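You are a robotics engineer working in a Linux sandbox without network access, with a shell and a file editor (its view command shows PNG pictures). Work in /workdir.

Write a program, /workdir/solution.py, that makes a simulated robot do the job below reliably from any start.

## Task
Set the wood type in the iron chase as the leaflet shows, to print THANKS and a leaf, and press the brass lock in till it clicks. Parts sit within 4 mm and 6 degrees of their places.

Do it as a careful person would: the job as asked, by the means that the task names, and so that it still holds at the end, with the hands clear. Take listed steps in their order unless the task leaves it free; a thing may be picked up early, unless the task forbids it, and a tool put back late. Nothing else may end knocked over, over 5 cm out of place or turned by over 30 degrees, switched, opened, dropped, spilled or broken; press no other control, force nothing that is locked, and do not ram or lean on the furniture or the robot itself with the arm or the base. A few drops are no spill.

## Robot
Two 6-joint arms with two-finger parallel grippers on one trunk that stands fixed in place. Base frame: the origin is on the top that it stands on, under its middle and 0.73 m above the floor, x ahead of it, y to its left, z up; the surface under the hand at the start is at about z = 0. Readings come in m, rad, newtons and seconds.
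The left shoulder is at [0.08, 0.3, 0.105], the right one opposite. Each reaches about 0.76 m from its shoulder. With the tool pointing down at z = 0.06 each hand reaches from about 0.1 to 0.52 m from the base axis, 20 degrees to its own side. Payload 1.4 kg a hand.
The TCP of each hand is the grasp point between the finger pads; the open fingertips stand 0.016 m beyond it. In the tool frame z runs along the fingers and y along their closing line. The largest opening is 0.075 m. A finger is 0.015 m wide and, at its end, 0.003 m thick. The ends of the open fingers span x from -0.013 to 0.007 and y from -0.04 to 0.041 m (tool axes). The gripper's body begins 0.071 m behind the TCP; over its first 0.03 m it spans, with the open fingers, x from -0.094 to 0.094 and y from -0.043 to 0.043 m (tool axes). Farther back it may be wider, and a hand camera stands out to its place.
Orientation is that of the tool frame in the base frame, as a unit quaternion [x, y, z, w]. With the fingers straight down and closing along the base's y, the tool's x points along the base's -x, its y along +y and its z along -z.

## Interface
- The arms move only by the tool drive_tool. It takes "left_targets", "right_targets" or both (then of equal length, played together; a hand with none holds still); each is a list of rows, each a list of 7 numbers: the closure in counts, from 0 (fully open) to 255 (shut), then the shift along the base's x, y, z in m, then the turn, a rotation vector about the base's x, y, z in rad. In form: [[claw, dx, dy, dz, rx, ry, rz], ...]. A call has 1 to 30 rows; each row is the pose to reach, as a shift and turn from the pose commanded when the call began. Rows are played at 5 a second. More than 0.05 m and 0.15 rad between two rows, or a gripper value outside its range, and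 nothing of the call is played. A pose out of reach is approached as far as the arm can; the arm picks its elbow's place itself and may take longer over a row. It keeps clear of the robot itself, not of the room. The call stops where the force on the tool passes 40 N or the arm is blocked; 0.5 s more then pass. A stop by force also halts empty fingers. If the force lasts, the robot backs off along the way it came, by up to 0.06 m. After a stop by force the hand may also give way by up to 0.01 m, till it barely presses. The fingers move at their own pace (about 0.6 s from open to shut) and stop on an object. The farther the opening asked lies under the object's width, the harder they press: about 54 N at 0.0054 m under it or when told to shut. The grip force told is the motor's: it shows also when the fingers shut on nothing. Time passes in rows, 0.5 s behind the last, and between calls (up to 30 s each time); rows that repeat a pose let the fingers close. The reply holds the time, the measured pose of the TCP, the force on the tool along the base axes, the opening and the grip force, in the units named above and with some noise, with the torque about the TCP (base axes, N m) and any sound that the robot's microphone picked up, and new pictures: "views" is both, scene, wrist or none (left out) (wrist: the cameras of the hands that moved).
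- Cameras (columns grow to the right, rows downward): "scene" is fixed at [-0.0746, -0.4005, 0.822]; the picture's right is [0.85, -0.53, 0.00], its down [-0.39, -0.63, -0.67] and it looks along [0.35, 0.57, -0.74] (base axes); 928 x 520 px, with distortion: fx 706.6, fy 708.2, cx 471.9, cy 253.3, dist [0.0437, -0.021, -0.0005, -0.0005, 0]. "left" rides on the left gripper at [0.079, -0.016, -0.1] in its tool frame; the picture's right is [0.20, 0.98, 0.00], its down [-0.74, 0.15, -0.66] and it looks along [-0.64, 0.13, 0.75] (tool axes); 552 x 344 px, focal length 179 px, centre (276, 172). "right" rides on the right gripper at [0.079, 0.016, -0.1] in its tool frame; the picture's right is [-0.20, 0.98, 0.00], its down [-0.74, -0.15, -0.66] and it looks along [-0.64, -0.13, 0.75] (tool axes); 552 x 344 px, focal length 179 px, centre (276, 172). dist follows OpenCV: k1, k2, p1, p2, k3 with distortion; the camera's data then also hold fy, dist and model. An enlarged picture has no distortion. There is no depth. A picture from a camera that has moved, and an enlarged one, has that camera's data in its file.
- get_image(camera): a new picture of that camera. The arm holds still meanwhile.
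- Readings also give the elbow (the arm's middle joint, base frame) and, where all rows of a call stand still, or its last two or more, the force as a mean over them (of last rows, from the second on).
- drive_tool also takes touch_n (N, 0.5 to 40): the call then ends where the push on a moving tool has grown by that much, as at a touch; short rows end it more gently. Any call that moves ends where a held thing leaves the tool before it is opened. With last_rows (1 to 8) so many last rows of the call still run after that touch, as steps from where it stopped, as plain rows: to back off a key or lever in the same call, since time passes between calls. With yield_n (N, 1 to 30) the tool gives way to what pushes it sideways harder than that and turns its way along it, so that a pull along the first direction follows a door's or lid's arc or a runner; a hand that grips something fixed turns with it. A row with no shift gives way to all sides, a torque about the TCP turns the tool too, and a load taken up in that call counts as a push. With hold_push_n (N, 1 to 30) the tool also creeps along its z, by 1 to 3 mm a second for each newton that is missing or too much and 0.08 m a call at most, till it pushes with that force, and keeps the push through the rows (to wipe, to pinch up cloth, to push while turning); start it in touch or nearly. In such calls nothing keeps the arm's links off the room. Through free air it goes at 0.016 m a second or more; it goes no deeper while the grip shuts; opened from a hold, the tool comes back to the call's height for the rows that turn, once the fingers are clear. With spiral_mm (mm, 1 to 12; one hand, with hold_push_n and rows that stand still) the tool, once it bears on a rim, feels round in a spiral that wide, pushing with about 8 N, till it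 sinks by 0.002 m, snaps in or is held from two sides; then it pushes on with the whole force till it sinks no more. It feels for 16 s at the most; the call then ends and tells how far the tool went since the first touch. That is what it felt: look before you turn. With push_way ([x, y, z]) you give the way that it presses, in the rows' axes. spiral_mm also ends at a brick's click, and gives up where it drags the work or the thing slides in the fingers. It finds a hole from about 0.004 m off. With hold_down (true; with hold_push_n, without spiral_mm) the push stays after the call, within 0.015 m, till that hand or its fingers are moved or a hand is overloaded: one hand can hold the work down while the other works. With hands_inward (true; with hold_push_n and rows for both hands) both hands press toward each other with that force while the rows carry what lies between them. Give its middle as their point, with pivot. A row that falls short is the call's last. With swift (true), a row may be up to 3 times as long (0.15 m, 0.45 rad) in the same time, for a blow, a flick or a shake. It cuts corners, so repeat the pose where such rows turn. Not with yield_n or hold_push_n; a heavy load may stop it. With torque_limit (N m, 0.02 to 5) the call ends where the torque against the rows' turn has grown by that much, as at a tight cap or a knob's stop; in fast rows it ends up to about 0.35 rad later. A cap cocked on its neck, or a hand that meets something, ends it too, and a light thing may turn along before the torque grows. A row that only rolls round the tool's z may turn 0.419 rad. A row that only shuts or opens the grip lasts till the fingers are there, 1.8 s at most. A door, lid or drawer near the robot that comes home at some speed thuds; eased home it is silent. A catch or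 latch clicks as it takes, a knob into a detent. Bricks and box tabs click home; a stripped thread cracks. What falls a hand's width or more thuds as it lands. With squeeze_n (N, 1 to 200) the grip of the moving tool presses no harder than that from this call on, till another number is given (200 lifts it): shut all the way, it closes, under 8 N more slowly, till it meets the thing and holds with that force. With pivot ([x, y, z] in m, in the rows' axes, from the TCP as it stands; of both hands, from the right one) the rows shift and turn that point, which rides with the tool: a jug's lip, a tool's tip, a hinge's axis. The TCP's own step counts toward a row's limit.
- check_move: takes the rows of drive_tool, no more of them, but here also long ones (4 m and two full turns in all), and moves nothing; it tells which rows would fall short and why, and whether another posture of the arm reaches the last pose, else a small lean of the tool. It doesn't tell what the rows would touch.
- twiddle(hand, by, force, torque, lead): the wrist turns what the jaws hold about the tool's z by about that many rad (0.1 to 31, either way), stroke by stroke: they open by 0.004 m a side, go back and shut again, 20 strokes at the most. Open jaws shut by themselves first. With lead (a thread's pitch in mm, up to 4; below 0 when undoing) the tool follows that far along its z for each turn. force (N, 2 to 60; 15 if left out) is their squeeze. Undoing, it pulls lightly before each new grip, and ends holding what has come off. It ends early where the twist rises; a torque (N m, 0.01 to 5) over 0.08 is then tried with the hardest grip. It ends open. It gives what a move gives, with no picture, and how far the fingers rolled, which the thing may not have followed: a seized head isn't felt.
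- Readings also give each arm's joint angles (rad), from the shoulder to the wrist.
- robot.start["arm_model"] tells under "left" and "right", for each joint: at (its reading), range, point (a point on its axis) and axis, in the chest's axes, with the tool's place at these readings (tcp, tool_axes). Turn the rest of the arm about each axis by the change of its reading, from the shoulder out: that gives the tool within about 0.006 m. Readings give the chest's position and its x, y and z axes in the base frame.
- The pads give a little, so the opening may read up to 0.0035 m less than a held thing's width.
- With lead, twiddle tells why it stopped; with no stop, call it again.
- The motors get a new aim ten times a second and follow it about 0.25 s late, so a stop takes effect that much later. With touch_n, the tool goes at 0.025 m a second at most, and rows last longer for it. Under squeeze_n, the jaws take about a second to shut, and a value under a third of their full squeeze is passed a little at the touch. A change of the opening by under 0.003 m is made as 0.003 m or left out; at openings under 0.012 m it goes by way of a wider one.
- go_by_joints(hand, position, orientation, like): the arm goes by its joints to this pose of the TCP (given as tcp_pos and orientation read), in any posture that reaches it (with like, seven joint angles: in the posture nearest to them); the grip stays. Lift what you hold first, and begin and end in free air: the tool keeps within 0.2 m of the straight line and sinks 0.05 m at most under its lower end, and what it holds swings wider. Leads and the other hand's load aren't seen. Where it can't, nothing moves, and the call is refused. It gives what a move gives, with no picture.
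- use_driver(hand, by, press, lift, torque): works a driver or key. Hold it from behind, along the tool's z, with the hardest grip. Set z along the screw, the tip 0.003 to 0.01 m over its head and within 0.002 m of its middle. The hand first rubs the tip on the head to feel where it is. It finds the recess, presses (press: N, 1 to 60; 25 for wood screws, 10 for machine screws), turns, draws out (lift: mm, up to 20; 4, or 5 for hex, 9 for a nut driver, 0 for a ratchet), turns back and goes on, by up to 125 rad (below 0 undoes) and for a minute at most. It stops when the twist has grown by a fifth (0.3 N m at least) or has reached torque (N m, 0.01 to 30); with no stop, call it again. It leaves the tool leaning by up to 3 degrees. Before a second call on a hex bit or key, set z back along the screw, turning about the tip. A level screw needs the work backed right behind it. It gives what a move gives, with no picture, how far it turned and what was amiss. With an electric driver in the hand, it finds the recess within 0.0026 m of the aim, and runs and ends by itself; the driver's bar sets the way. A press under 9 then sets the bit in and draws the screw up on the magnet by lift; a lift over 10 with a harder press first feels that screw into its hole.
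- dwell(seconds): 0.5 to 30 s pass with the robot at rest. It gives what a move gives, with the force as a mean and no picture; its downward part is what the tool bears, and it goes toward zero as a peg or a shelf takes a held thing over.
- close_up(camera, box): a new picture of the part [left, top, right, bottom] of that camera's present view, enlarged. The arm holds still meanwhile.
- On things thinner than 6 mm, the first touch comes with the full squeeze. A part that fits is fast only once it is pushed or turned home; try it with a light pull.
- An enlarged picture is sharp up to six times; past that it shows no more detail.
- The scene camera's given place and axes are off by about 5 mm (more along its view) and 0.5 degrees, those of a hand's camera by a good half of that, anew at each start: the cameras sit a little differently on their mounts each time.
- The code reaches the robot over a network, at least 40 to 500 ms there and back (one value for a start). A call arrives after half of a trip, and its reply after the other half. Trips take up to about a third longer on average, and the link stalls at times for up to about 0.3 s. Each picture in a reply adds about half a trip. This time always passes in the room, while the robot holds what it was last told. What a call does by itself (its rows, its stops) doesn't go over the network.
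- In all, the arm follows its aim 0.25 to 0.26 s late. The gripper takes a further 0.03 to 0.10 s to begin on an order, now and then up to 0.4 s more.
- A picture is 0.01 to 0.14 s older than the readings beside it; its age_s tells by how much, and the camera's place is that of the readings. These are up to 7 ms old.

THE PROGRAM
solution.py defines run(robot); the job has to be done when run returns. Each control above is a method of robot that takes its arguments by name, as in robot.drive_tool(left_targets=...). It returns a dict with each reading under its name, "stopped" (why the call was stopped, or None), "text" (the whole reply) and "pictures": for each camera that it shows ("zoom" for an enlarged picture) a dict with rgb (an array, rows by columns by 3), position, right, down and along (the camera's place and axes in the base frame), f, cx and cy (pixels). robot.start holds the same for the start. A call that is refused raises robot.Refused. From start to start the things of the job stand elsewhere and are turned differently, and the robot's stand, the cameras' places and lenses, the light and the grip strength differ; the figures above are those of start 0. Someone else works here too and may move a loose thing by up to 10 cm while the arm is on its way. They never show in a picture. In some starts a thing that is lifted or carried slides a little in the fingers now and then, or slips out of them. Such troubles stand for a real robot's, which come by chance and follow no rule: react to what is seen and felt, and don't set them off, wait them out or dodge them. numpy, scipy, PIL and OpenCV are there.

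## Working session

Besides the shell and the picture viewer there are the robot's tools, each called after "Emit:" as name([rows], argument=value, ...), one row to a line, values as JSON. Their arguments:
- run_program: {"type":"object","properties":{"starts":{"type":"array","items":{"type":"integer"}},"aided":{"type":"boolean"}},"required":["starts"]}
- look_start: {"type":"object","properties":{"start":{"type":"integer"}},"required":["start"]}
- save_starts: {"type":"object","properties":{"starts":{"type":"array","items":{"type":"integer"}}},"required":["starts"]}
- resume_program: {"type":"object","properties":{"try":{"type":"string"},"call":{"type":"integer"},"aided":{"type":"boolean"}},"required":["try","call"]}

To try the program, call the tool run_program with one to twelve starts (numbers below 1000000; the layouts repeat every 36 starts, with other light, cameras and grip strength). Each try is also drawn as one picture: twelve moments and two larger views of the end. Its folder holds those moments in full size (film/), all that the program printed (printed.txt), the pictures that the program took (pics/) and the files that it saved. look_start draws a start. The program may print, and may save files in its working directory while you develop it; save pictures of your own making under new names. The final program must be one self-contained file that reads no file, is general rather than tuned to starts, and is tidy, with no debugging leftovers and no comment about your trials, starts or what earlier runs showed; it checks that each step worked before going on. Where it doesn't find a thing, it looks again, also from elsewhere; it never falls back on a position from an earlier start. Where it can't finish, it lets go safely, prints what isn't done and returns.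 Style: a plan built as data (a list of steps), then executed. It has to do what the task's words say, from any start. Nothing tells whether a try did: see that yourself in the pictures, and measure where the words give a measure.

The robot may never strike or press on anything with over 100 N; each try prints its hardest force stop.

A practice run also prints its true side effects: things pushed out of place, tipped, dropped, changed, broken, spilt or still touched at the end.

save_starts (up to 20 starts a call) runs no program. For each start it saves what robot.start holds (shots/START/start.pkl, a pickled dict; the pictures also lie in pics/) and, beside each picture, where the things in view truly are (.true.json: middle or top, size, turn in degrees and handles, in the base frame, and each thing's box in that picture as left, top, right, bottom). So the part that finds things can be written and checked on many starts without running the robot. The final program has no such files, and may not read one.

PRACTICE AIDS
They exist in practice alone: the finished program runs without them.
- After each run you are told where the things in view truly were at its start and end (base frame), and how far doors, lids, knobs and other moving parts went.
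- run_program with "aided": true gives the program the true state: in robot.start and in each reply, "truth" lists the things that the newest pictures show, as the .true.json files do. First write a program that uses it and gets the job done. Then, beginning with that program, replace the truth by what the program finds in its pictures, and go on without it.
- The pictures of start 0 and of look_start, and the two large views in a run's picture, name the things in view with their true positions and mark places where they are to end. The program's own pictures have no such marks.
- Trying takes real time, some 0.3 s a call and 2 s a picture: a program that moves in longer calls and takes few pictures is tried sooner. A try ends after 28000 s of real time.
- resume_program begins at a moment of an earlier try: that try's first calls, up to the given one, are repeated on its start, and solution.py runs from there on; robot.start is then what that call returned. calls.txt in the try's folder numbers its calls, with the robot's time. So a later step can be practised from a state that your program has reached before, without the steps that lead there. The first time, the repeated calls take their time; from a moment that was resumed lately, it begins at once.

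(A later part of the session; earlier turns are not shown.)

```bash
            spot = spot + ray * ((28 if over_chase else 13) * MM - spot[2]) / ray[2]
            sightings += [self.confirm(eye, view, fallen, guess.pose, 6 * DEG, 8 * MM)
                          for guess in recognise_fallen(view, spot, fallen, reach) if guess.score > 0.3]
        return next(iter(best_first(sightings)), None)

    def record(self, view, seen):
        """Notes a sighting from afar, unless there is a better one of that spot."""
        part, room = seen.part, self.room
        if part.lies_flat(seen.pose):
            ray = seen.pose[:3, 3] - view.eye
            seen.pose = part.laid_flat(shift(*-ray * part.lowest(seen.pose) / ray[2]) @ seen.pose)
        if all(old.score < seen.score + 0.1 for old in room.loose if apart(old.pose, seen.pose) < 17 * MM):
            room.note(seen)

    def scan(self, eye, fallen):
        """Looks closely at everything of a part's colour that an eye sees and that isn't known."""
        room, view, zoom = self.room, eye.look(), None
        self.study(eye, view)
        if not eye.registered:
            return
        if room.leaflet is not None:
            half, slant = LEAFLET_HALF_WIDTH, LEAFLET_SLANT
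            view.hide(carry(leaflet_face(room.leaflet),
                            [(-half, 0, 0), (half, 0, 0), (half, slant, 0), (-half, slant, 0)]))
        view.hide_bodies([(PARTS[name], pose) for name, pose in room.seated.items()]
                         + [(seen.part, seen.pose) for seen in room.loose if self.sure(seen)], 4 * MM)
        for spot in [spot for spot in wood_spots(view) if room.on_table(spot)][:14]:
            if not 0.7 < view.tint(cube(spot, 12 * MM)) < 2.7:
                continue
            if zoom is None or not zoom.inside(zoom.project(cube(spot, 25 * MM))).all():
                zoom = eye.look(cube(spot, 40 * MM))
            seen = self.identify(eye, zoom, spot, 12, None if self.sure(room.find(fallen)) else fallen)
            if seen:
                self.record(zoom, seen)

    def sure(self, seen):
        return seen is not None and seen.score > SURE and seen is self.room.find(seen.part)

    def search(self, parts, centre, fallen=None):
        """Looks from one place after another till these parts have been seen; returns whether
        they were."""
        first = [eye for eye in (self.busy, self.scene) if eye]
        eyes = itertools.chain(first, self.look_about(centre, 0.1 if fallen else 0.2))
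        while not all(self.room.find(part) for part in parts):
            eye = next(eyes, None)
            if eye is None:
                return False
            self.scan(eye, fallen)
        return True

    def sight(self, hand, part, pose, reach):
        """Looks again at a loose part from close by; returns its pose, or raises if it is gone."""
        room, spot, seen = self.room, carry(pose, part.middle), None
        view = hand.look(cube(spot, (20 + reach) * MM))
        if tilt_of(pose) > 1 * DEG or not part.lies_flat(pose):
            guess = match(view, spot, part, [pose], reach)[0].pose
            seen = self.confirm(hand, view, part, guess, 3 * DEG, 3 * MM)
        if not seen or seen.score < SURE:
            seen = next(iter(best_first([seen, self.identify(hand, view, spot, reach, part)])), None)
        room.forget(pose)
        if seen:
            seen.pose = seen.part.nearest(self.anchor(hand, view, seen.part, seen.fit), pose)
            room.note(seen)
        if not seen or seen.part is not part:
            raise Trouble(f"the {part.name} is no longer at {where(pose)}")
        if angle_between(seen.pose, pose) > 25 * DEG:
            raise Trouble(f"the {part.name} lies otherwise than it seemed")
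        return seen.pose

    @staticmethod
    def anchor(hand, view, part, found):
        """The pose of a fitted part.  If it lies on the table, the hand learns from that."""
        if not part.lies_flat(found.pose):
            return found.pose
        return part.laid_flat(hand.learn(view, found, part.laid_flat(found.pose), STANDING))

    def make_out(self, seen):
        """Looks at a fallen part from all sides, to tell which way its face is turned."""
        part, stand = seen.part, seen.pose @ seen.part.foot(seen.pose)
        poses = [stand @ turn(z=quarter * np.pi / 2) @ inverse(foot)
                 for foot in part.feet for quarter in range(4)]
        scores = np.zeros(len(poses))
        for quarter in range(4):
            way = self.room.side_view(part, seen.pose, yaw_of(stand) + quarter * np.pi / 2)
            if way:
                hand, spot = way[0], carry(seen.pose, part.middle)
                self.register(hand)
                self.travel(*way)
                hand.grip(WIDEST)
                view = hand.look(cube(spot, 35 * MM))
                scores += [like.score for like in match(view, spot, part, poses, 10)]
        if scores.any():
            self.room.forget(seen.pose)
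            self.room.note(Sighting(part, poses[scores.argmax()], 1.0))
E
cat > src/p6.py <<'E'


# ---------------------------------------------------------------------------------------------
# The job
# ---------------------------------------------------------------------------------------------

IN_FINGERS = spread((0.7 * DEG, 2.5 * DEG, 0.7 * DEG), (2 * MM, 0.5 * MM, 2 * MM))
SLID = spread((1 * DEG, 7 * DEG, 1 * DEG), (3 * MM, 0.5 * MM, 3 * MM))
IN_POCKET = spread((0.5 * DEG, 0.5 * DEG, 1.5 * DEG), (1.2 * MM, 0.7 * MM, 0.5 * MM))
LET_GO = spread(2 * DEG, (2 * MM, 0.7 * MM, 2 * MM))


class Job(Scout):
    """The steps of the plan, and the handling that they are made of."""

    def __init__(self, robot):
        super().__init__(robot)
        self.last_seen = {}         # where each part was when it was last handled or aimed at
        self.fallen = set()         # the parts that may have turned over since then

    # -- taking and leaving --

    def take(self, grasp, pose):
        """Comes down on a part by sight, grips it and lifts it."""
        hand, part, room = grasp.hand, grasp.part, self.room
        expected = room.taking(grasp, pose)
        self.register(hand)
        self.travel(hand, pose @ grasp.tool)
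        hand.calibrate()
        hand.grip(grasp.opening)
        if room.over_chase(pose[:3, 3]):
            self.follow_chase(hand)
        pose = self.sight(hand, part, pose, 22)
        room.failures[grasp.key] += 0.7
        if room.taking(grasp, pose) > expected + 2.7:
            raise Trouble(f"there is less room around the {part.name} than it seemed")
        if apart(hand.pose, hand.lifted(pose @ grasp.tool)) > 10 * MM:
            self.travel(hand, pose @ grasp.tool)
            pose = self.sight(hand, part, pose, 8)
        pose = self.come_down(grasp, pose)
        held = inverse(hand.pose) @ pose
        hand.grip(0)
        if abs(hand.opening + 1.5 * MM - grasp.span) > 3.5 * MM:
            raise Trouble(f"the fingers closed to {hand.opening:.3f} m on the {part.name}")
        squared = twist_between(held, inverse(grasp.tool)) * [1, 0, 1, 0, 1, 0]
        hand.load, hand.grasp, hand.held = part, grasp, moved(held, squared)
        room.forget(pose)
        room.failures[grasp.key] -= 0.7
        hand.rise()
        self.watch(hand, chase=False)

    def come_down(self, grasp, pose):
        """Brings the open fingers from above to either side of a part; returns the part's pose."""
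        hand, part = grasp.hand, grasp.part
        for _ in range(3):
            above = shift(*(pose @ part.foot(pose))[:3, 2] * 20 * MM)
            hand.settle(above @ pose @ grasp.tool, tries=2)
            pose = self.sight(hand, part, pose, 8)
            miss = twist_between(hand.pose, above @ pose @ grasp.tool)
            if np.linalg.norm(miss[3:5]) < 0.4 * grasp.gap and np.linalg.norm(miss[:3]) < 3 * DEG:
                break
        if np.linalg.norm(miss[3:5]) > grasp.gap:
            raise Trouble(f"the hand would not come over the {part.name}")
        for _ in range(3):
            hand.settle(pose @ grasp.tool, tries=2)
            view = hand.look(cube(carry(pose, part.middle), 24 * MM))
            found = locate(view, part, pose, spread(1 * DEG, 1.5 * MM), self.room.around(pose))
            if found.support < 0.5:
                raise Trouble(f"the {part.name} is not between the fingers")
            pose = self.anchor(hand, view, part, found)
            if np.linalg.norm(twist_between(hand.pose, pose @ grasp.tool)[3:]) < 2.2 * MM:
                break
        if np.linalg.norm(twist_between(hand.pose, pose @ grasp.tool)[3:]) > 4 * MM:
            raise Trouble(f"the fingers did not get down beside the {part.name}")
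        return pose

    def watch(self, hand, chase=True):
        """Measures how the load sits in the fingers, and where it is against the chase."""
        part, room = hand.load, self.room
        if not hand.holds():
            raise Trouble(f"the {part.name} has slipped out of the fingers")
        pose = hand.pose @ hand.held
        points = carry(pose, part.corners * [1.3, 1.3, 1.15])
        if chase:
            along = carry(inverse(room.chase), pose[:3, 3])[0] + np.array([-48, 34]) * MM
            section = grid(along, [-38 * MM, 38 * MM], [FLOOR, RIM])
            points = np.vstack([points, carry(room.chase, section)])
        view = hand.look(points)
        if chase:
            self.sight_row(hand, view)
        tool = hand.pose
        pose = tool @ hand.held
        others, play = room.around(pose), IN_FINGERS / (100 if chase else 1)
        found = fit([view], part, pose, in_base_axes(play, tool), others)
        if found.support < 0.75:
            slid = locate(view, part, pose, in_base_axes(SLID, tool), others)
            found = slid if slid.support > found.support + 0.12 else found
        if found.support < 0.4:
            raise Trouble(f"the {part.name} does not show in the fingers as it should")
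        hand.held = inverse(tool) @ found.pose
        return found.pose

    @staticmethod
    def release(hand, gap=GRIP_GAP):
        """Opens the fingers and draws them up and away from the part."""
        hand.relax()
        hand.load = None
        hand.grip(hand.opening + 2 * gap)
        hand.rise()

    def is_free(self, hand, place):
        """Whether the table is bare around a place beneath the load."""
        steps = np.arange(-28, 29, 2) * MM
        points = plane(place[0, 3] + steps, place[1, 3] + steps, 8 * MM)
        view = hand.look(points.reshape(-1, 3))
        view.hide_bodies(hand.bodies(), 6 * MM)
        return (view.flatten(view.colour * view.clear, points) > 0.3).mean() < 0.04

    def leave(self, hand, place):
        """Stands the load on the table, at a place or at the next best that is free."""
        part, room = hand.load, self.room
        for _ in range(4):
            self.travel(hand, place @ inverse(hand.held))
            if self.is_free(hand, place):
                break
            room.clutter.append(np.r_[place[:3, 3], 20 * MM])
            place = room.stopover([(0, hand.grasp)], place)[1]
        hand.line(raised(place, 8 * MM) @ inverse(hand.held))
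        hand.line(raised(hand.pose, -part.lowest(hand.pose @ hand.held) - 10 * MM), step=3 * MM)
        pose = part.laid_flat(hand.pose @ hand.held)
        self.release(hand)
        room.note(Sighting(part, pose, 1.0))

    # -- setting --

    def sight_row(self, hand, view):
        """Learns where a hand is from the chase and from the last type set in it."""
        room = self.room
        self.sight_chase(hand, view)
        for age, (name, place) in enumerate(list(room.seated.items())[:-3:-1]):
            covariance = hand.uncertainty(place[:3, 3]) + in_base_axes(IN_POCKET, place)
            found = locate(view, PARTS[name], place, covariance, room.around(place) + hand.bodies())
            if found.support > 0.7 and found.count > 40:
                slack = spread((0.5 * DEG, 0.5 * DEG, 3 * DEG), ((0.2 + age) * MM, 2 * MM, 0.3 * MM))
                hand.learn(view, found, place, in_base_axes(slack, place))
                return

    def miss(self, pose, goal):
        """The twist from a pose to a goal, in the chase's axes."""
        return (twist_between(pose, goal).reshape(2, 3) @ self.room.chase[:3, :3]).ravel()

    def nudge(self, hand, twist, step=3 * MM):
        """Moves the load by a twist in the chase's axes."""
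        twist = (np.reshape(twist, (2, 3)) @ self.room.chase[:3, :3].T).ravel()
        hand.line(moved(hand.pose @ hand.held, twist) @ inverse(hand.held), step)

    def line_up(self, hand, goal, along):
        """Brings the load by sight, in ever smaller steps down, to just above a place in the
        pocket, and within `along` of it along the row.  Returns its pose."""
        pose = self.watch(hand)
        for number, height in enumerate(np.array([18, 11, 7, 5, 4, 4, 4, 4]) * MM):
            miss = self.miss(pose, raised(goal, RIM - FLOOR + height))
            small = np.array([1.2 * DEG, 1.2 * DEG, 0.7 * DEG, along / 2, 0.2 * MM, 0])
            if number:
                miss = np.where(np.abs(miss) < small, 0, miss) * [1, 1, 1, 0.85, 0.85, 1]
                miss[5] = min(miss[5], 0) if miss[5] < 2.5 * MM else miss[5]
            self.nudge(hand, miss, step=6 * MM)
            pose = self.watch(hand)
            miss = np.abs(self.miss(pose, goal))
            if (miss[4] + miss[2] * hand.load.width / 2 < 0.6 * MM and miss[3] < along
                    and miss[:2].max() < 2 * DEG and pose[2, 3] < RIM + 7.5 * MM):
                break
        return pose

    def sink(self, hand, goal, along):
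        """Lowers the load into the pocket; returns its pose, or None if it stays on the rim."""
        pose = self.line_up(hand, goal, along)
        miss = self.miss(pose, raised(goal, RIM - FLOOR - 5 * MM))
        self.nudge(hand, miss * [0, 0, 0, 0, 0.7, 1], step=2 * MM)
        for _ in range(4):
            pose = self.watch(hand)
            if pose[2, 3] < RIM - 2.5 * MM:
                return pose
            miss = self.miss(pose, goal)
            miss *= [0, 0, 1, abs(miss[3]) > along / 2, 1.3, 0]
            self.nudge(hand, miss + [0, 0, 0, 0, 0, -2 * MM], step=1 * MM)
        hand.relax()
        self.nudge(hand, (0, 0, 0, 0, 0, 12 * MM))
        return None

    def insert(self, hand):
        """Sets the load in the pocket a little off the row, slides it up to the row, and lets go.
        The lock goes straight down on its pin."""
        part, room = hand.load, self.room
        self.travel(hand, room.setting(hand.grasp)[1] @ inverse(hand.held))
        self.follow_chase(hand)
        slot, locking = part.nearest(room.slot(part), hand.pose @ hand.held), part.name == "lock"
        spare = PIN[0] - 3 * MM - carry(inverse(room.chase), slot[:3, 3])[0] - part.width / 2
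        gap = -0.2 * MM if locking else min(9 * MM, spare / 2)
        for _ in range(4):
            pose = self.sink(hand, shift(*room.chase[:3, 0] * gap) @ slot,
                             0.5 * MM if locking else gap / 2.5)
            if pose is not None:
                break
        else:
            raise Trouble(f"the {part.name} stays on the chase's rim")
        if not locking:
            self.nudge(hand, (0, 0, 0, 0, 0, min(0, FLOOR + 4 * MM - pose[2, 3])))
            self.nudge(hand, (0, 0, 0, self.miss(pose, slot)[3] - 10 * MM, 0, 0), step=2 * MM)
            self.watch(hand)
            hand.relax()
        self.nudge(hand, (0, 0, 0, 0, 0, FLOOR - 5 * MM - (hand.pose @ hand.held)[2, 3]))
        self.watch(hand)
        self.release(hand, 6 * MM)
        room.seated[part.name] = slot
        if self.faults(hand, list(room.seated)[-2:])[-1:] == [part.name]:
            room.note(Sighting(part, room.seated.pop(part.name), 1.0))
            raise Trouble(f"the {part.name} does not sit as it should")

    def faults(self, hand, names):
        """Measures parts in the chase from where a hand is; returns those that sit amiss."""
        room, faulty = self.room, []
        self.follow_chase(hand)
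        view = hand.look(np.vstack([cube(room.seated[name][:3, 3] + [0, 0, 10 * MM], 40 * MM)
                                    for name in names]))
        self.sight_chase(hand, view)
        for name in names:
            part, pose = PARTS[name], room.seated[name]
            found = locate(view, part, pose, in_base_axes(LET_GO, pose), room.around(pose))
            miss = np.abs(self.miss(found.pose, part.nearest(room.slot(part), pose)))
            if found.support > 0.7:
                room.seated[name] = levelled(found.pose, FLOOR)
            slack = (2 if name == LAST_TYPE else 4) * MM
            if found.support < 0.7 or miss[:3].max() > 6 * DEG or miss[3] > slack or miss[5] > 5 * MM:
                faulty.append(name)
        return faulty

    def recover(self):
        """After some trouble: frees the busy hand of its load and lifts it clear."""
        hand = self.busy
        if hand is None:
            return
        hand.relax()
        if hand.holds():
            pose = hand.pose @ hand.held
            self.leave(hand, self.room.stopover([(0, hand.grasp)], pose)[1])
            return
        lost, hand.load = hand.load, None
        if hand.claw == 255:
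            hand.grip(min(WIDEST, max(hand.opening, DEPTH) + 2 * GRIP_GAP))
        if lost:
            self.last_seen[lost] = hand.pose @ hand.held
            self.fallen.add(lost)
        hand.rise()

    def fetch(self, part):
        """Finds a part that is not in its place yet; returns its pose."""
        room = self.room
        centre = carry(self.last_seen.get(part, room.chase), part.middle) * [1, 1, 0] + [0, 0, 20 * MM]
        if not room.find(part) and part in self.fallen and self.busy:
            view = self.busy.look(cube(centre, 45 * MM))
            seen = self.identify(self.busy, view, centre, 22, part)
            if seen:
                self.record(view, seen)
        if not self.search([part], centre, part):
            for seen in room.loose:
                seen.score = min(seen.score, SEEN)
            if not self.search([part], room.chase[:3, 3], part):
                return None
        pose = room.find(part).pose
        if part in self.fallen and part.lies_flat(pose) and (tilt_of(pose) > 1 or not part.glyph):
            self.make_out(room.find(part))
        self.fallen.discard(part)
        self.last_seen[part] = room.find(part).pose
        return room.find(part).pose

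    def handle(self, part, aside=False):
        """Brings a part from wherever it lies into the chase, or else (`aside`) onto the table."""
        for _ in range(16):
            try:
                self.recover()
                pose = self.fetch(part)
                if pose is None:
                    break
                grasp, stopover = self.room.plan(part, pose, aside)
                self.take(grasp, pose)
                if stopover is None:
                    return self.insert(grasp.hand)
                self.leave(grasp.hand, stopover)
                if aside:
                    return None
            except Trouble as trouble:
                print(f"{part.name}: {trouble}; trying again")
        raise Trouble(f"the {part.name} could not be {'taken' if self.room.find(part) else 'found'}")

    # -- the steps of the plan --

    def set(self, name):
        self.handle(PARTS[name])

    def review(self):
        """Looks along the whole row from its side; returns the parts that sit amiss."""
        room, faulty = self.room, []
        names = list(room.seated)
        for group in (names[:4], names[4:]):
            middle = np.mean([room.seated[name][:3, 3] for name in group], axis=0) * [1, 1, 0]
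            ways = [(hand, tool_pose(middle + turn(z=yaw)[:3, :3] @ (25 * MM, 0, 0.085), yaw))
                    for hand in self.hands
                    for yaw in yaw_of(room.chase) + np.arange(0, 360, 45) * DEG]
            hand, tool = min(ways, key=lambda way: room.effort(*way, WIDEST) + (way[0] is not self.busy)
                             + abs(way[1][:3, 0] @ room.chase[:3, 0]))
            self.register(hand)
            self.travel(hand, tool)
            hand.grip(WIDEST)
            doubtful = self.faults(hand, group)
            if doubtful:
                hand.line(raised(hand.pose, 20 * MM))
                faulty += self.faults(hand, doubtful)
        return faulty

    def proofread(self, _):
        """Checks the row before it is locked, and sets it anew from the first fault on."""
        room = self.room
        for _ in range(3):
            faulty, names = self.review(), list(room.seated)
            if not faulty:
                return
            print("Setting anew from the", faulty[0], "on")
            names = names[names.index(faulty[0]):]
            for name in reversed(names):
                room.note(Sighting(PARTS[name], room.seated.pop(name), 1.0))
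                if name != names[0]:
                    self.handle(PARTS[name], aside=True)
            for name in names:
                self.set(name)

    def press(self, name):
        """Presses the lock down with the shut fingertips, harder each time, till it clicks."""
        room = self.room
        top = room.seated[name] @ shift(z=PARTS[name].height)
        tools = [top @ turn(z=yaw) @ DOWN @ shift(-2 * MM, 0, -TIP) for yaw in (0, np.pi)]
        hand, tool = min(itertools.product(self.hands, tools), key=lambda way: room.effort(*way, 0)
                         + 0.1 * np.linalg.norm(twist_between(way[0].pose, way[1])))
        self.register(hand)
        for force in (20, 26, 30):
            self.travel(hand, tool)
            hand.grip(0)
            self.follow_chase(hand)
            for height in (12 * MM, 6 * MM):
                self.sight_row(hand, hand.look(cube(top[:3, 3], 45 * MM)))
                hand.settle(raised(tool, height), tries=2)
            hand.push(force)
            hand.rise()
            if any(each.clicked for each in self.hands):
                return
        raise Trouble("the lock did not click")

    def inspect(self, _):
        faulty = self.review()
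        if faulty:
            raise Trouble(f"these do not seem to sit as they should: {', '.join(faulty)}")

    def finish(self):
        """Lets go of whatever is held and takes the hands clear."""
        for _ in range(3):
            try:
                self.recover()
                if self.busy:
                    self.rest(self.busy)
                return
            except Trouble as trouble:
                print(f"While clearing the hands: {trouble}")


def run(robot):
    job, steps = Job(robot), list(PLAN)
    try:
        while steps:
            action, name = steps[0]
            getattr(job, action)(name)
            steps.pop(0)
        print("The type is set and the lock has clicked home.")
    except Trouble as trouble:
        left = ", ".join(" ".join(filter(None, step)) for step in steps)
        print(f"Stopped: {trouble}. Not done: {left}.")
    finally:
        job.finish()
E
python3 - <<'E'
def sub(path,*pairs):
    p=open(path).read()
    for a,b in zip(pairs[::2],pairs[1::2]):
        assert p.count(a)==1,(path,a,p.count(a))
        p=p.replace(a,b)
    open(path,'w').write(p)
sub('src/p1.py','import itertools\n','import collections\nimport itertools\n',
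'''    ("inspect", None),
]
''','''    ("inspect", None),
]
LAST_TYPE = "T"             # it must leave room for the lock
''')
sub('src/p4.py','TRAVEL = 52 * MM            # the lowest point of a travelling hand or its load\n','')
sub('src/p3.py','STILL = np.zeros(6)\n','STILL = np.zeros(6)\nTRAVEL = 52 * MM            # the lowest point of a travelling hand or its load\n',
'''    # -- moving --
''','''    def lifted(self, pose):
        """A pose raised, if need be, till the fingertips and the load clear all on the table."""
        lowest = self.load.lowest(pose @ self.held) if self.load else carry(pose, (0, 0, TIP))[2]
        return raised(pose, max(0, TRAVEL - lowest))

    # -- moving --
''',
'''    def push(self, force):''','''    def rise(self):
        goal = self.lifted(self.pose)
        if goal[2, 3] > self.pose[2, 3] + 4 * MM:
            self.settle(goal, tolerance=6 * MM)

    def push(self, force):''')
p=open('dev/wrap.py').read()
a=p.index("trace(Job,'__init__'"); b=p.index('_run=run')
p=p[:a]+'''_fallen=recognise_fallen
def recognise_fallen(*a,**k):
    r=_fallen(*a,**k); FITS.append('<'+' '.join(f'{s.score:.2f}t{tilt_of(s.pose)/DEG:.0f}' for s in r[:3])+'>'); return r
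trace(Job,'__init__',lambda r,j,*a:JOB.__setitem__(0,j))
trace(Job,'handle',None,lambda j,p,aside=False:f'===== {p.name} {aside or ""}')
trace(Job,'study',lambda r,j,e,v:f"study {getattr(e,'side','scene')} {xy(e.pose) if hasattr(e,'side') else ''} reg {e.registered} chase {xy(j.room.chase) if j.room.chase is not None else None} leaflet {xy(j.room.leaflet) if j.room.leaflet is not None else None} walls {[int(1000*w[1,3]) for w in j.room.walls.values()]} {[round(float(x),2) for k,x in j.evidence.items()]}")
trace(Job,'identify',lambda r,j,e,v,s,*a:f"  id {getattr(e,'side','scene')} {fits()} -> "+(f"{r.part.name} {r.score:.2f} {xy(r.pose)} " if r else f'None at {s[:2]/MM} ')+true_at(r.pose if r else shift(*s)))
trace(Job,'sight',lambda r,j,h,p,*a:f"  sight {fits()} {xy(r)} {true_at(r)}" if FITS else None)
trace(Job,'make_out',lambda r,j,s:f"  make_out {xy(s.pose)} -> {xy(j.room.find(s.part).pose)} up {j.room.find(s.part).pose[:3,2]} {true_at(s.pose)}")
trace(Job,'watch',lambda r,j,h,chase=True:f"  watch {fits()} "+(f"inch {inch(r)}" if chase else xy(r))+f" held {twist_between(inverse(h.grasp.tool),h.held)/U} lag {twist_between(h.reading,h.command)[3:]/MM}")
MISS=[]
_miss=Job.miss
Job.miss=lambda j,a,b:(MISS.append(_miss(j,a,b)),MISS[-1].copy())[1]
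trace(Job,'faults',lambda r,j,h,n:f"  faults {r} {fits()} "+' '.join(f'{k} {v/U}' for k,v in zip(n,MISS[-len(n):])))
trace(Job,'is_free',lambda r,j,h,p:f"  is_free {r} {xy(p)}")
trace(Room,'plan',lambda r,room,p,pose,*a:f"plan {p.name} {xy(pose)} {r[0].key} lean{lean_of(pose@r[0].tool)/DEG:.0f} g{r[0].gap/MM:.0f} c{r[0].cost} e{room.taking(r[0],pose):.1f} via {xy(r[1]) if r[1] is not None else None} cpu {time.process_time():.0f}")
trace(Job,'register',lambda r,j,h:None if not FITS else f"register {h.side} {fits()} err {h.error[:6]/DEG} {h.error[6:8]/MM} cal {h.calibrated}")
'''+p[b:]
open('dev/wrap.py','w').write(p)
E
./mk.sh; cat > dev/t12.py <<'E'
import sys,pickle,time; sys.path.insert(0,'dev')
from replay import *
g={}; exec(source(),g); globals().update(g)
class Eye_:
    def uncertainty(s,p): return spread(1*DEG,4*MM)
S=Scout.__new__(Scout); S.room=Room([]); S.room.chase=shift(5,5); t0=time.time(); n=0
for o in pickle.load(open('/tmp/ids.pkl','rb')):
    tr=o['true'].split()[1].lower() if o['true'] else ''
    good=o['name'] and o['name'].lower()==tr and o['support']>.9
    if good and o['call']>60: continue
    v=View(o['picture'],o['pose'],o['gains']); v.clear=o['clear'].astype(np.float32)
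    r=S.identify(Eye_(),v,np.r_[o['spot'][:2],.015],o['reach']); n+=1
    if (r and r.part.name.lower())!=(tr if good else None) or (r and r.score<.8): print(o['run'][5:],o['call'],o['eye'],'old',o['name'],o['support'] and round(o['support'],2),'new',r and (r.part.name,round(r.score,2),round(r.fit.support,2)),o['true'][:30])
print(n,time.time()-t0)
E
python3 dev/t12.py
```

```text
013_start2 15 left old K 1.0 new ('K', 0.73, 1.0) TRUE k [203 211  12] 173d t0
013_start2 183 right old A 0.85 new ('A', 0.87, 0.92) TRUE a [469 -48  12] 100d t0
013_start3 16 left old T 0.96 new None TRUE t [314 516  12] 178d t0
013_start6 15 left old H 1.0 new ('H', 0.67, 1.0) TRUE h [411  59  12] -167d t0
014_start12 47 left old lock 0.57 new ('lock', 0.87, 0.85) TRUE thanks type leaflet [545 
014_start12 49 left old S 1.0 new ('S', 0.67, 1.0) TRUE s [196 147  12] -133d t0
014_start12 56 left old T 0.96 new ('lock', 0.92, 1.0) TRUE lock [124  10  11] -2d t0
014_start12 60 left old S 0.98 new ('S', 0.8, 0.98) TRUE s [196 147  12] -133d t0
014_start7 17 left old K 1.0 new ('K', 0.76, 1.0) TRUE k [191 115  12] 142d t0
014_start7 110 left old K 0.88 new ('K', 0.83, 0.86) TRUE k [191 115  12] 142d t0
014_start8 132 left old H 0.99 new ('N', 0.89, 0.95) TRUE n [188 377  12] 166d t0
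014_start9 12 left old H 1.0 new ('H', 0.68, 1.0) TRUE h [166 305  12] 145d t0
014_start9 13 left old A 1.0 new ('A', 0.69, 1.0) TRUE a [222  50  12] 126d t0
014_start9 192 left old A 0.85 new ('A', 0.84, 0.86) TRUE a [222  50  12] 126d t0
391 49.32441210746765
```

```bash
cd /workdir && ls && wc -l src/*.py && cat src/p1*.py
```

```text
bak
dev
lay.py
m.png
m2.png
m3.png
mk.sh
mont.py
pics
runs
shots
solution.py
src
start0
   341 src/p1.py
   447 src/p2.py
   327 src/p3.py
   301 src/p4.py
   293 src/p5.py
   387 src/p6.py
  2096 total
"""Set wood type in the iron chase as the leaflet shows, and press the brass lock home.

The arms' readings are off by several degrees, so every grasp and every insertion is steered by
the hand cameras: models of the parts are fitted to the pictures, and each fit also teaches the
hand where it truly is.  Lengths are in metres, poses are 4 x 4 matrices in the base frame.
"""
import collections
import itertools
from dataclasses import dataclass

import cv2
import numpy as np
from scipy.ndimage import maximum_filter
from scipy.spatial.transform import Rotation

MM = 1e-3
DEG = np.pi / 180

# The job: each step is (action, part).  The row is built from the chase's far end to its pin.
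PLAN = [
    ("survey", None),
    ("set", "leaf"), ("set", "S"), ("set", "K"),
    ("set", "N"), ("set", "A"),
    ("set", "H"), ("set", "T"),
    ("proofread", None),
    ("set", "lock"),
    ("press", "lock"),
    ("inspect", None),
]
LAST_TYPE = "T"             # it must leave room for the lock


# ---------------------------------------------------------------------------------------------
# Poses
# ---------------------------------------------------------------------------------------------

def frame(rotation=np.eye(3), position=(0, 0, 0)):
    pose = np.eye(4)
    pose[:3, :3], pose[:3, 3] = rotation, position
    return pose


def rotation(vector):
    return cv2.Rodrigues(np.asarray(vector, float))[0]


def turn(x=0.0, y=0.0, z=0.0):
    return frame(rotation((x, y, z)))


def shift(x=0.0, y=0.0, z=0.0):
    return frame(position=(x, y, z))


def inverse(pose):
    return frame(pose[:3, :3].T, -pose[:3, :3].T @ pose[:3, 3])


def carry(pose, points):
    return np.asarray(points) @ pose[:3, :3].T + pose[:3, 3]


def moved(pose, twist):
    """The pose turned about its own origin by twist[:3] and shifted by twist[3:] (base axes)."""
    return frame(rotation(twist[:3]) @ pose[:3, :3], pose[:3, 3] + twist[3:])


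def twist_between(start, goal):
    spin = goal[:3, :3] @ start[:3, :3].T
    axis = (spin - spin.T)[[2, 0, 1], [1, 2, 0]] / 2
    sine, cosine = np.sqrt(axis @ axis), (np.trace(spin) - 1) / 2
    if cosine < -0.99:
        axis = Rotation.from_matrix(spin).as_rotvec()
    elif sine > 1e-9:
        axis *= np.arctan2(sine, cosine) / sine
    return np.concatenate([axis, goal[:3, 3] - start[:3, 3]])


def straight(start, goal, step):
    """Poses from just after `start` to `goal`, at most `step` apart."""
    twist = twist_between(start, goal)
    count = int(max(np.linalg.norm(twist[3:]) / step, np.linalg.norm(twist[:3]) / 0.1)) + 1
    return [moved(start, twist * (i + 1) / count) for i in range(count)]


def angle_between(a, b):
    return np.linalg.norm(twist_between(a, b)[:3])


def cross(a, b):
    return np.array([a[1] * b[2] - a[2] * b[1], a[2] * b[0] - a[0] * b[2],
                     a[0] * b[1] - a[1] * b[0]])


def lever(offset):
    """Turns a twist about one point into the same twist about the point `offset` from it."""
    matrix = np.eye(6)
    matrix[3:, :3] = np.cross(np.eye(3), offset).T
    return matrix


def spread(angles, lengths):
    """The covariance of a twist with these standard deviations."""
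    return np.diag(np.r_[np.broadcast_to(angles, 3), np.broadcast_to(lengths, 3)] ** 2)


def in_base_axes(covariance, pose):
    axes = np.kron(np.eye(2), pose[:3, :3])
    return axes @ covariance @ axes.T


def wrap(angle):
    return (angle + np.pi) % (2 * np.pi) - np.pi


def yaw_of(pose):
    return np.arctan2(pose[1, 0], pose[0, 0])


def tilt_of(pose):
    return np.arccos(np.clip(pose[2, 2], -1, 1))


def levelled(pose, height=0.0):
    return shift(*pose[:2, 3], height) @ turn(z=yaw_of(pose))


def raised(pose, height):
    return shift(z=height) @ pose


def apart(a, b):
    """The level distance between two poses."""
    return np.linalg.norm(a[:2, 3] - b[:2, 3])


def where(pose):
    return "({:.3f}, {:.3f}, {:.3f})".format(*pose[:3, 3])


def grid(*axes):
    return np.stack(np.meshgrid(*axes, indexing="ij"), -1).reshape(-1, len(axes))


def millimetres(text):
    return np.array([[float(n) for n in point.split(",")] for point in text.split()]) * MM


# ---------------------------------------------------------------------------------------------
# Models of the things
# ---------------------------------------------------------------------------------------------

GREY, IRON, IRON_TOP, INK, WOOD = range(5)
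LIGHTNESS = np.array([1.0, 0.0, 0.2, 0.15, 0.75])
WOOD_TINTS, BRASS_TINTS = (0.85, 1.54), (1.54, 2.4)     # (green - blue) / (red - green)

DEPTH = 32 * MM             # every part, across the chase
TYPE_HIGH = 23.3 * MM
FLOOR = 12 * MM             # the pocket's floor and rim above the table
RIM = 23 * MM
POCKET = np.array([95.6, 16.85]) * MM
FRAME = np.array([110.3, 32.1]) * MM
BED = np.array([113, 36]) * MM
PIN = np.array([84.15, 0, 24]) * MM

LEAFLET_HALF_WIDTH, LEAFLET_SLANT, LEAFLET_LEAN = 0.21, 0.305, 30 * DEG
# The wood-coloured drawings on the leaflet: left, right, bottom, top on its face.
LEAFLET_PRINT = millimetres("""-65,-182,55,75 166,143,50,86 84,-28,68,88 126,112,116,138
    82,25,184,214 -126,-171,183,217 -23,-72,183,217 -138,-152,248,270 -178,-192,248,270
    -77,-90,248,270 -36,-52,248,270""")


class Shape:
    """A rigid thing made of boxes, perhaps with a raised glyph (clockwise outlines) on top."""

    def __init__(self, boxes, glyph=(), spacing=1 * MM):
        self.boxes = [(np.array(low), np.array(high), stuff) for low, high, stuff in boxes]
        self.low = np.min([box[0] for box in self.boxes], axis=0)
        self.high = np.max([box[1] for box in self.boxes], axis=0)
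        self.corners = grid(*zip(self.low, self.high))
        self.glyph = glyph
        lines = []
        for low, high, _ in self.boxes:
            corners = grid(*zip(low, high))
            lines += [(corners[i], corners[i + bit])
                      for i in range(8) for bit in (1, 2, 4) if not i & bit]
        self.points, self.tangents, self.lines = self.sample(lines, spacing)
        if glyph:
            lines = [(np.r_[a, 0], np.r_[b, 0])
                     for ring in glyph for a, b in zip(ring, np.roll(ring, -1, axis=0))]
            self.glyph_points, self.glyph_tangents, self.glyph_lines = self.sample(lines, 0.8 * spacing)
            self.stencil = np.zeros((400, 400), np.uint8)
            cv2.fillPoly(self.stencil, [np.int32(ring / (0.1 * MM) + 200) for ring in glyph], 1)

    @staticmethod
    def sample(lines, spacing):
        points, tangents, numbers = [], [], []
        for number, (a, b) in enumerate(lines):
            length = np.linalg.norm(b - a)
            count = max(1, int(length / spacing))
            points += [a + (b - a) * (i + 0.5) / count for i in range(count)]
            tangents += [(b - a) / length] * count
            numbers += [number] * count
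        return np.array(points), np.array(tangents), np.array(numbers)

    def outline(self, eye):
        """Points, directions and numbers of the edges that may show from `eye` (shape's frame)."""
        if not self.glyph or eye[2] < 2 * TYPE_HIGH:
            return self.points, self.tangents, self.lines
        points, tangents = self.glyph_points.copy(), self.glyph_tangents
        facing = np.cross(tangents, eye - points)[:, 2] > 0
        points[:, 2] = np.where(facing, self.high[2], TYPE_HIGH)
        return (np.vstack([self.points, points]), np.vstack([self.tangents, tangents]),
                np.r_[self.lines, self.glyph_lines + len(self.lines)])

    def cast(self, eye, rays):
        """How far along each ray the shape is met, and what it is made of there."""
        depth, stuff = np.full(len(rays), np.inf), np.full(len(rays), GREY)
        rays = np.where(np.abs(rays) < 1e-9, 1e-9, rays)
        for low, high, material in self.boxes:
            a, b = (low - eye) / rays, (high - eye) / rays
            entries = np.minimum(a, b)
            enter, leave = entries.max(1), np.maximum(a, b).min(1)
            hit = (enter < leave) & (enter > 0) & (enter < depth)
            depth[hit], stuff[hit] = enter[hit], material
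            if material == IRON:
                stuff[hit & (entries.argmax(1) == 2)] = IRON_TOP
        for height in np.linspace(self.high[2] + 1e-6, TYPE_HIGH, 5) if self.glyph else ():
            along = (height - eye[2]) / rays[:, 2]
            cell = np.clip((eye[:2] + rays[:, :2] * along[:, None]) / (0.1 * MM) + 200, 0, 399)
            inked = self.stencil[cell[:, 1].astype(int), cell[:, 0].astype(int)] > 0
            hit = inked & (along > 0) & (along < depth)
            depth[hit], stuff[hit] = along[hit], INK
        return depth, stuff


class Part(Shape):
    """A block.  Its origin is the middle of its foot; x runs along the row, y up the glyph."""

    def __init__(self, name, width, height, symmetric, *outlines):
        self.name, self.width, self.height = name, width * MM, height * MM
        self.symmetric = symmetric
        self.tints = WOOD_TINTS if outlines else BRASS_TINTS
        self.size = np.array([self.width, DEPTH, TYPE_HIGH if outlines else self.height])
        self.middle = self.size * [0, 0, 0.5]
        # For each face, the frame in which the part stands on it.  Its proper foot comes first.
        faces = [turn(*DEG * np.array(angles)) for angles in
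                 ((0, 0), (90, 0), (-90, 0), (0, 90), (0, -90), (180, 0))]
        self.feet = [shift(*self.middle) @ face @ shift(z=-np.abs(face[:3, 2]) @ self.size / 2)
                     for face in faces]
        half = self.size[:2] / 2
        super().__init__([((*-half, 0), (*half, self.height), WOOD)],
                         [millimetres(text) for text in outlines])

    def foot(self, pose):
        """The frame of the face that is lowest at this pose."""
        return max(self.feet, key=lambda foot: (pose @ foot)[2, 2])

    def lies_flat(self, pose):
        """Whether a part seen at this pose lies on the bare table."""
        stand = pose @ self.foot(pose)
        return tilt_of(stand) < 8 * DEG and stand[2, 3] < 8 * MM

    def laid_flat(self, pose):
        foot = self.foot(pose)
        return levelled(pose @ foot) @ inverse(foot)

    def lowest(self, pose):
        return carry(pose, self.corners)[:, 2].min()

    def likenesses(self, pose):
        """The poses in which the part looks as it does in this one."""
        return [pose, pose @ turn(z=np.pi)] if self.symmetric else [pose]

    def nearest(self, pose, other):
        """That likeness of `pose` which is turned least from `other`."""
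        return min(self.likenesses(pose), key=lambda like: angle_between(like, other))


PARTS = {part.name: part for part in [
    Part("leaf", 30, 21, False,
         """-6.7,13.8 -5.6,12.1 -4.6,11.2 -3.2,11 -1.6,7 0.8,11 2.8,11.1 3.9,11.9 6.4,12 6.8,6.9
         5.6,4.5 5.9,2.4 11.8,1.4 10.8,-1.6 11.4,-4.4 7.4,-6.1 8,-9.4 8.9,-10.6 4.8,-11.6
         1.8,-10.5 0.4,-10.4 -0.6,-13.1 -2,-10.8 -2.3,-9 -3.5,-9.1 -2.3,-13.6 -3.4,-13.8
         -4.5,-10.2 -5,-7.2 -8.6,-7.6 -10,-2.2 -12.4,1.8 -12.2,2.7 -10.6,2.8 -10.6,6.2
         -11.6,9.8 -9.6,9"""),
    Part("S", 20, 21, True,
         """0.2,12.75 2.8,12.25 5.5,10.8 7.4,8.4 8.1,6 8.05,3.7 6.8,0.9 5,-0.85 2.75,-1.95
         -1.3,-2.6 -2.9,-3.6 -3.55,-5.2 -2.8,-6.9 -1.4,-7.7 0,-8 2.2,-7.35 3.6,-5.5 7.7,-7.55
         6.6,-9.6 4.75,-11.3 2.45,-12.35 -0.2,-12.75 -2.8,-12.25 -5.5,-10.8 -7.4,-8.4 -8.1,-6
         -8.05,-3.7 -6.8,-0.9 -5,0.85 -2.75,1.95 1.3,2.6 2.9,3.6 3.55,5.2 2.8,6.9 1.4,7.7 0,8
         -2.2,7.35 -3.6,5.5 -7.7,7.55 -6.6,9.6 -4.75,11.3 -2.45,12.35"""),
    Part("K", 22, 21, False,
         """-9,12.6 -3,12.6 4.5,3.2 4.5,12.6 9.3,12.6 9.3,-12.6 4.5,-12.6 4.5,-4.7 2.2,-1.7
         -3.7,-12.6 -9.1,-12.6 -1,2.4"""),
    Part("N", 24, 21, True,
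         """-10.1,12.6 -5.4,12.6 -5.4,-4.3 5,12.6 10.1,12.6 10.1,-12.6 5.4,-12.6 5.4,4.3
         -5,-12.6 -10.1,-12.6"""),
    Part("A", 26, 21, False,
         "-3.3,12.7 3.3,12.7 11.25,-12.6 6.25,-12.6 4.55,-7.2 -4.55,-7.2 -6.25,-12.6 -11.25,-12.6",
         "0,7.5 -3.1,-2.5 3.1,-2.5"),
    Part("H", 23, 21, True,
         """-9.6,12.6 -4.95,12.6 -4.95,2.35 4.95,2.35 4.95,12.6 9.6,12.6 9.6,-12.6 4.95,-12.6
         4.95,-2.35 -4.95,-2.35 -4.95,-12.6 -9.6,-12.6"""),
    Part("T", 21, 21, False,
         "-8.65,12.6 8.65,12.6 8.65,8.25 2.35,8.25 2.35,-12.6 -2.35,-12.6 -2.35,8.25 -8.65,8.25"),
    Part("lock", 22, 22.5, True),
]}

# The chase's origin is the middle of its foot; x runs along the pocket toward the pin.
CHASE = Shape([
    ((*-BED, 0), (*BED, FLOOR - 2 * MM), IRON),
    ((*-BED, FLOOR - 2 * MM), (*BED, FLOOR), GREY),
    ((-FRAME[0], POCKET[1], FLOOR), (FRAME[0], FRAME[1], RIM), IRON),
    ((-FRAME[0], -FRAME[1], FLOOR), (FRAME[0], -POCKET[1], RIM), IRON),
    ((-FRAME[0], -POCKET[1], FLOOR), (-POCKET[0], POCKET[1], RIM), IRON),
    ((POCKET[0], -POCKET[1], FLOOR), (FRAME[0], POCKET[1], RIM), IRON),
], spacing=1.6 * MM)

# The left hand's fingers as its camera sees them (tool frame, fingers shut), for the finger at
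# -y and the one at +y.  The first TIP_POINTS points outline the tip.  The right hand mirrors it.
FINGER_OUTLINES = {
    -1: millimetres("""3.3,2.1,3 7,0.1,13.5 7.9,-1.4,13.5 7.3,-2.5,13.5 3.8,-8.6,-8
        7,-25,-54 11,-23,-66 -20,-30,-75 -45,2,-57 -3.7,3.2,-16"""),
    1: millimetres("""-3.6,0.2,14 6.8,0.1,14 7.4,1.6,14 7.1,3.1,14 5.8,8.7,-8
        15,21,-56 10,27,-72 -20,25,-80 -44,2,-45 -10.2,0.2,7.7"""),
}
TIP_POINTS = 5
PALM = millimetres("-30,-70,-62 -30,70,-62 -30,70,-200 -30,-70,-200")
TIP = 16 * MM               # the fingertips beyond the TCP
WIDEST = 75 * MM

# Balls (x, y, z, radius; tool frame) that cover the left hand and its shut +y finger.
HAND_BALLS = millimetres("""85,-17,-107,18 55,-11,-112,10 20,-5,-115,12 -44,0,-120,32 -44,0,-160,32
    -80,0,-100,18 -15,33,-82,15 -15,-33,-82,15 -86,35,-79,12 -86,-35,-79,12 -86,35,-95,12
    -86,-35,-95,12 -86,0,-79,12""")
FINGER_BALLS = millimetres("""4,1,12,4 -2,1,12,4 3,3,3,6 -6,3,2,6 1,6,-10,9 -12,6,-12,9
    0,10,-32,13 -24,10,-38,13 2,14,-58,14 -38,16,-62,16 -68,14,-66,14""")
# The same for the robot's mast and the feet of its arms (base frame).
ROBOT_BALLS = millimetres("""0,0,10,60 0,0,70,50 -10,0,130,40 -30,0,190,35 -50,0,250,35
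    60,300,30,45 70,300,100,52 60,-300,30,45 70,-300,100,52""")
```

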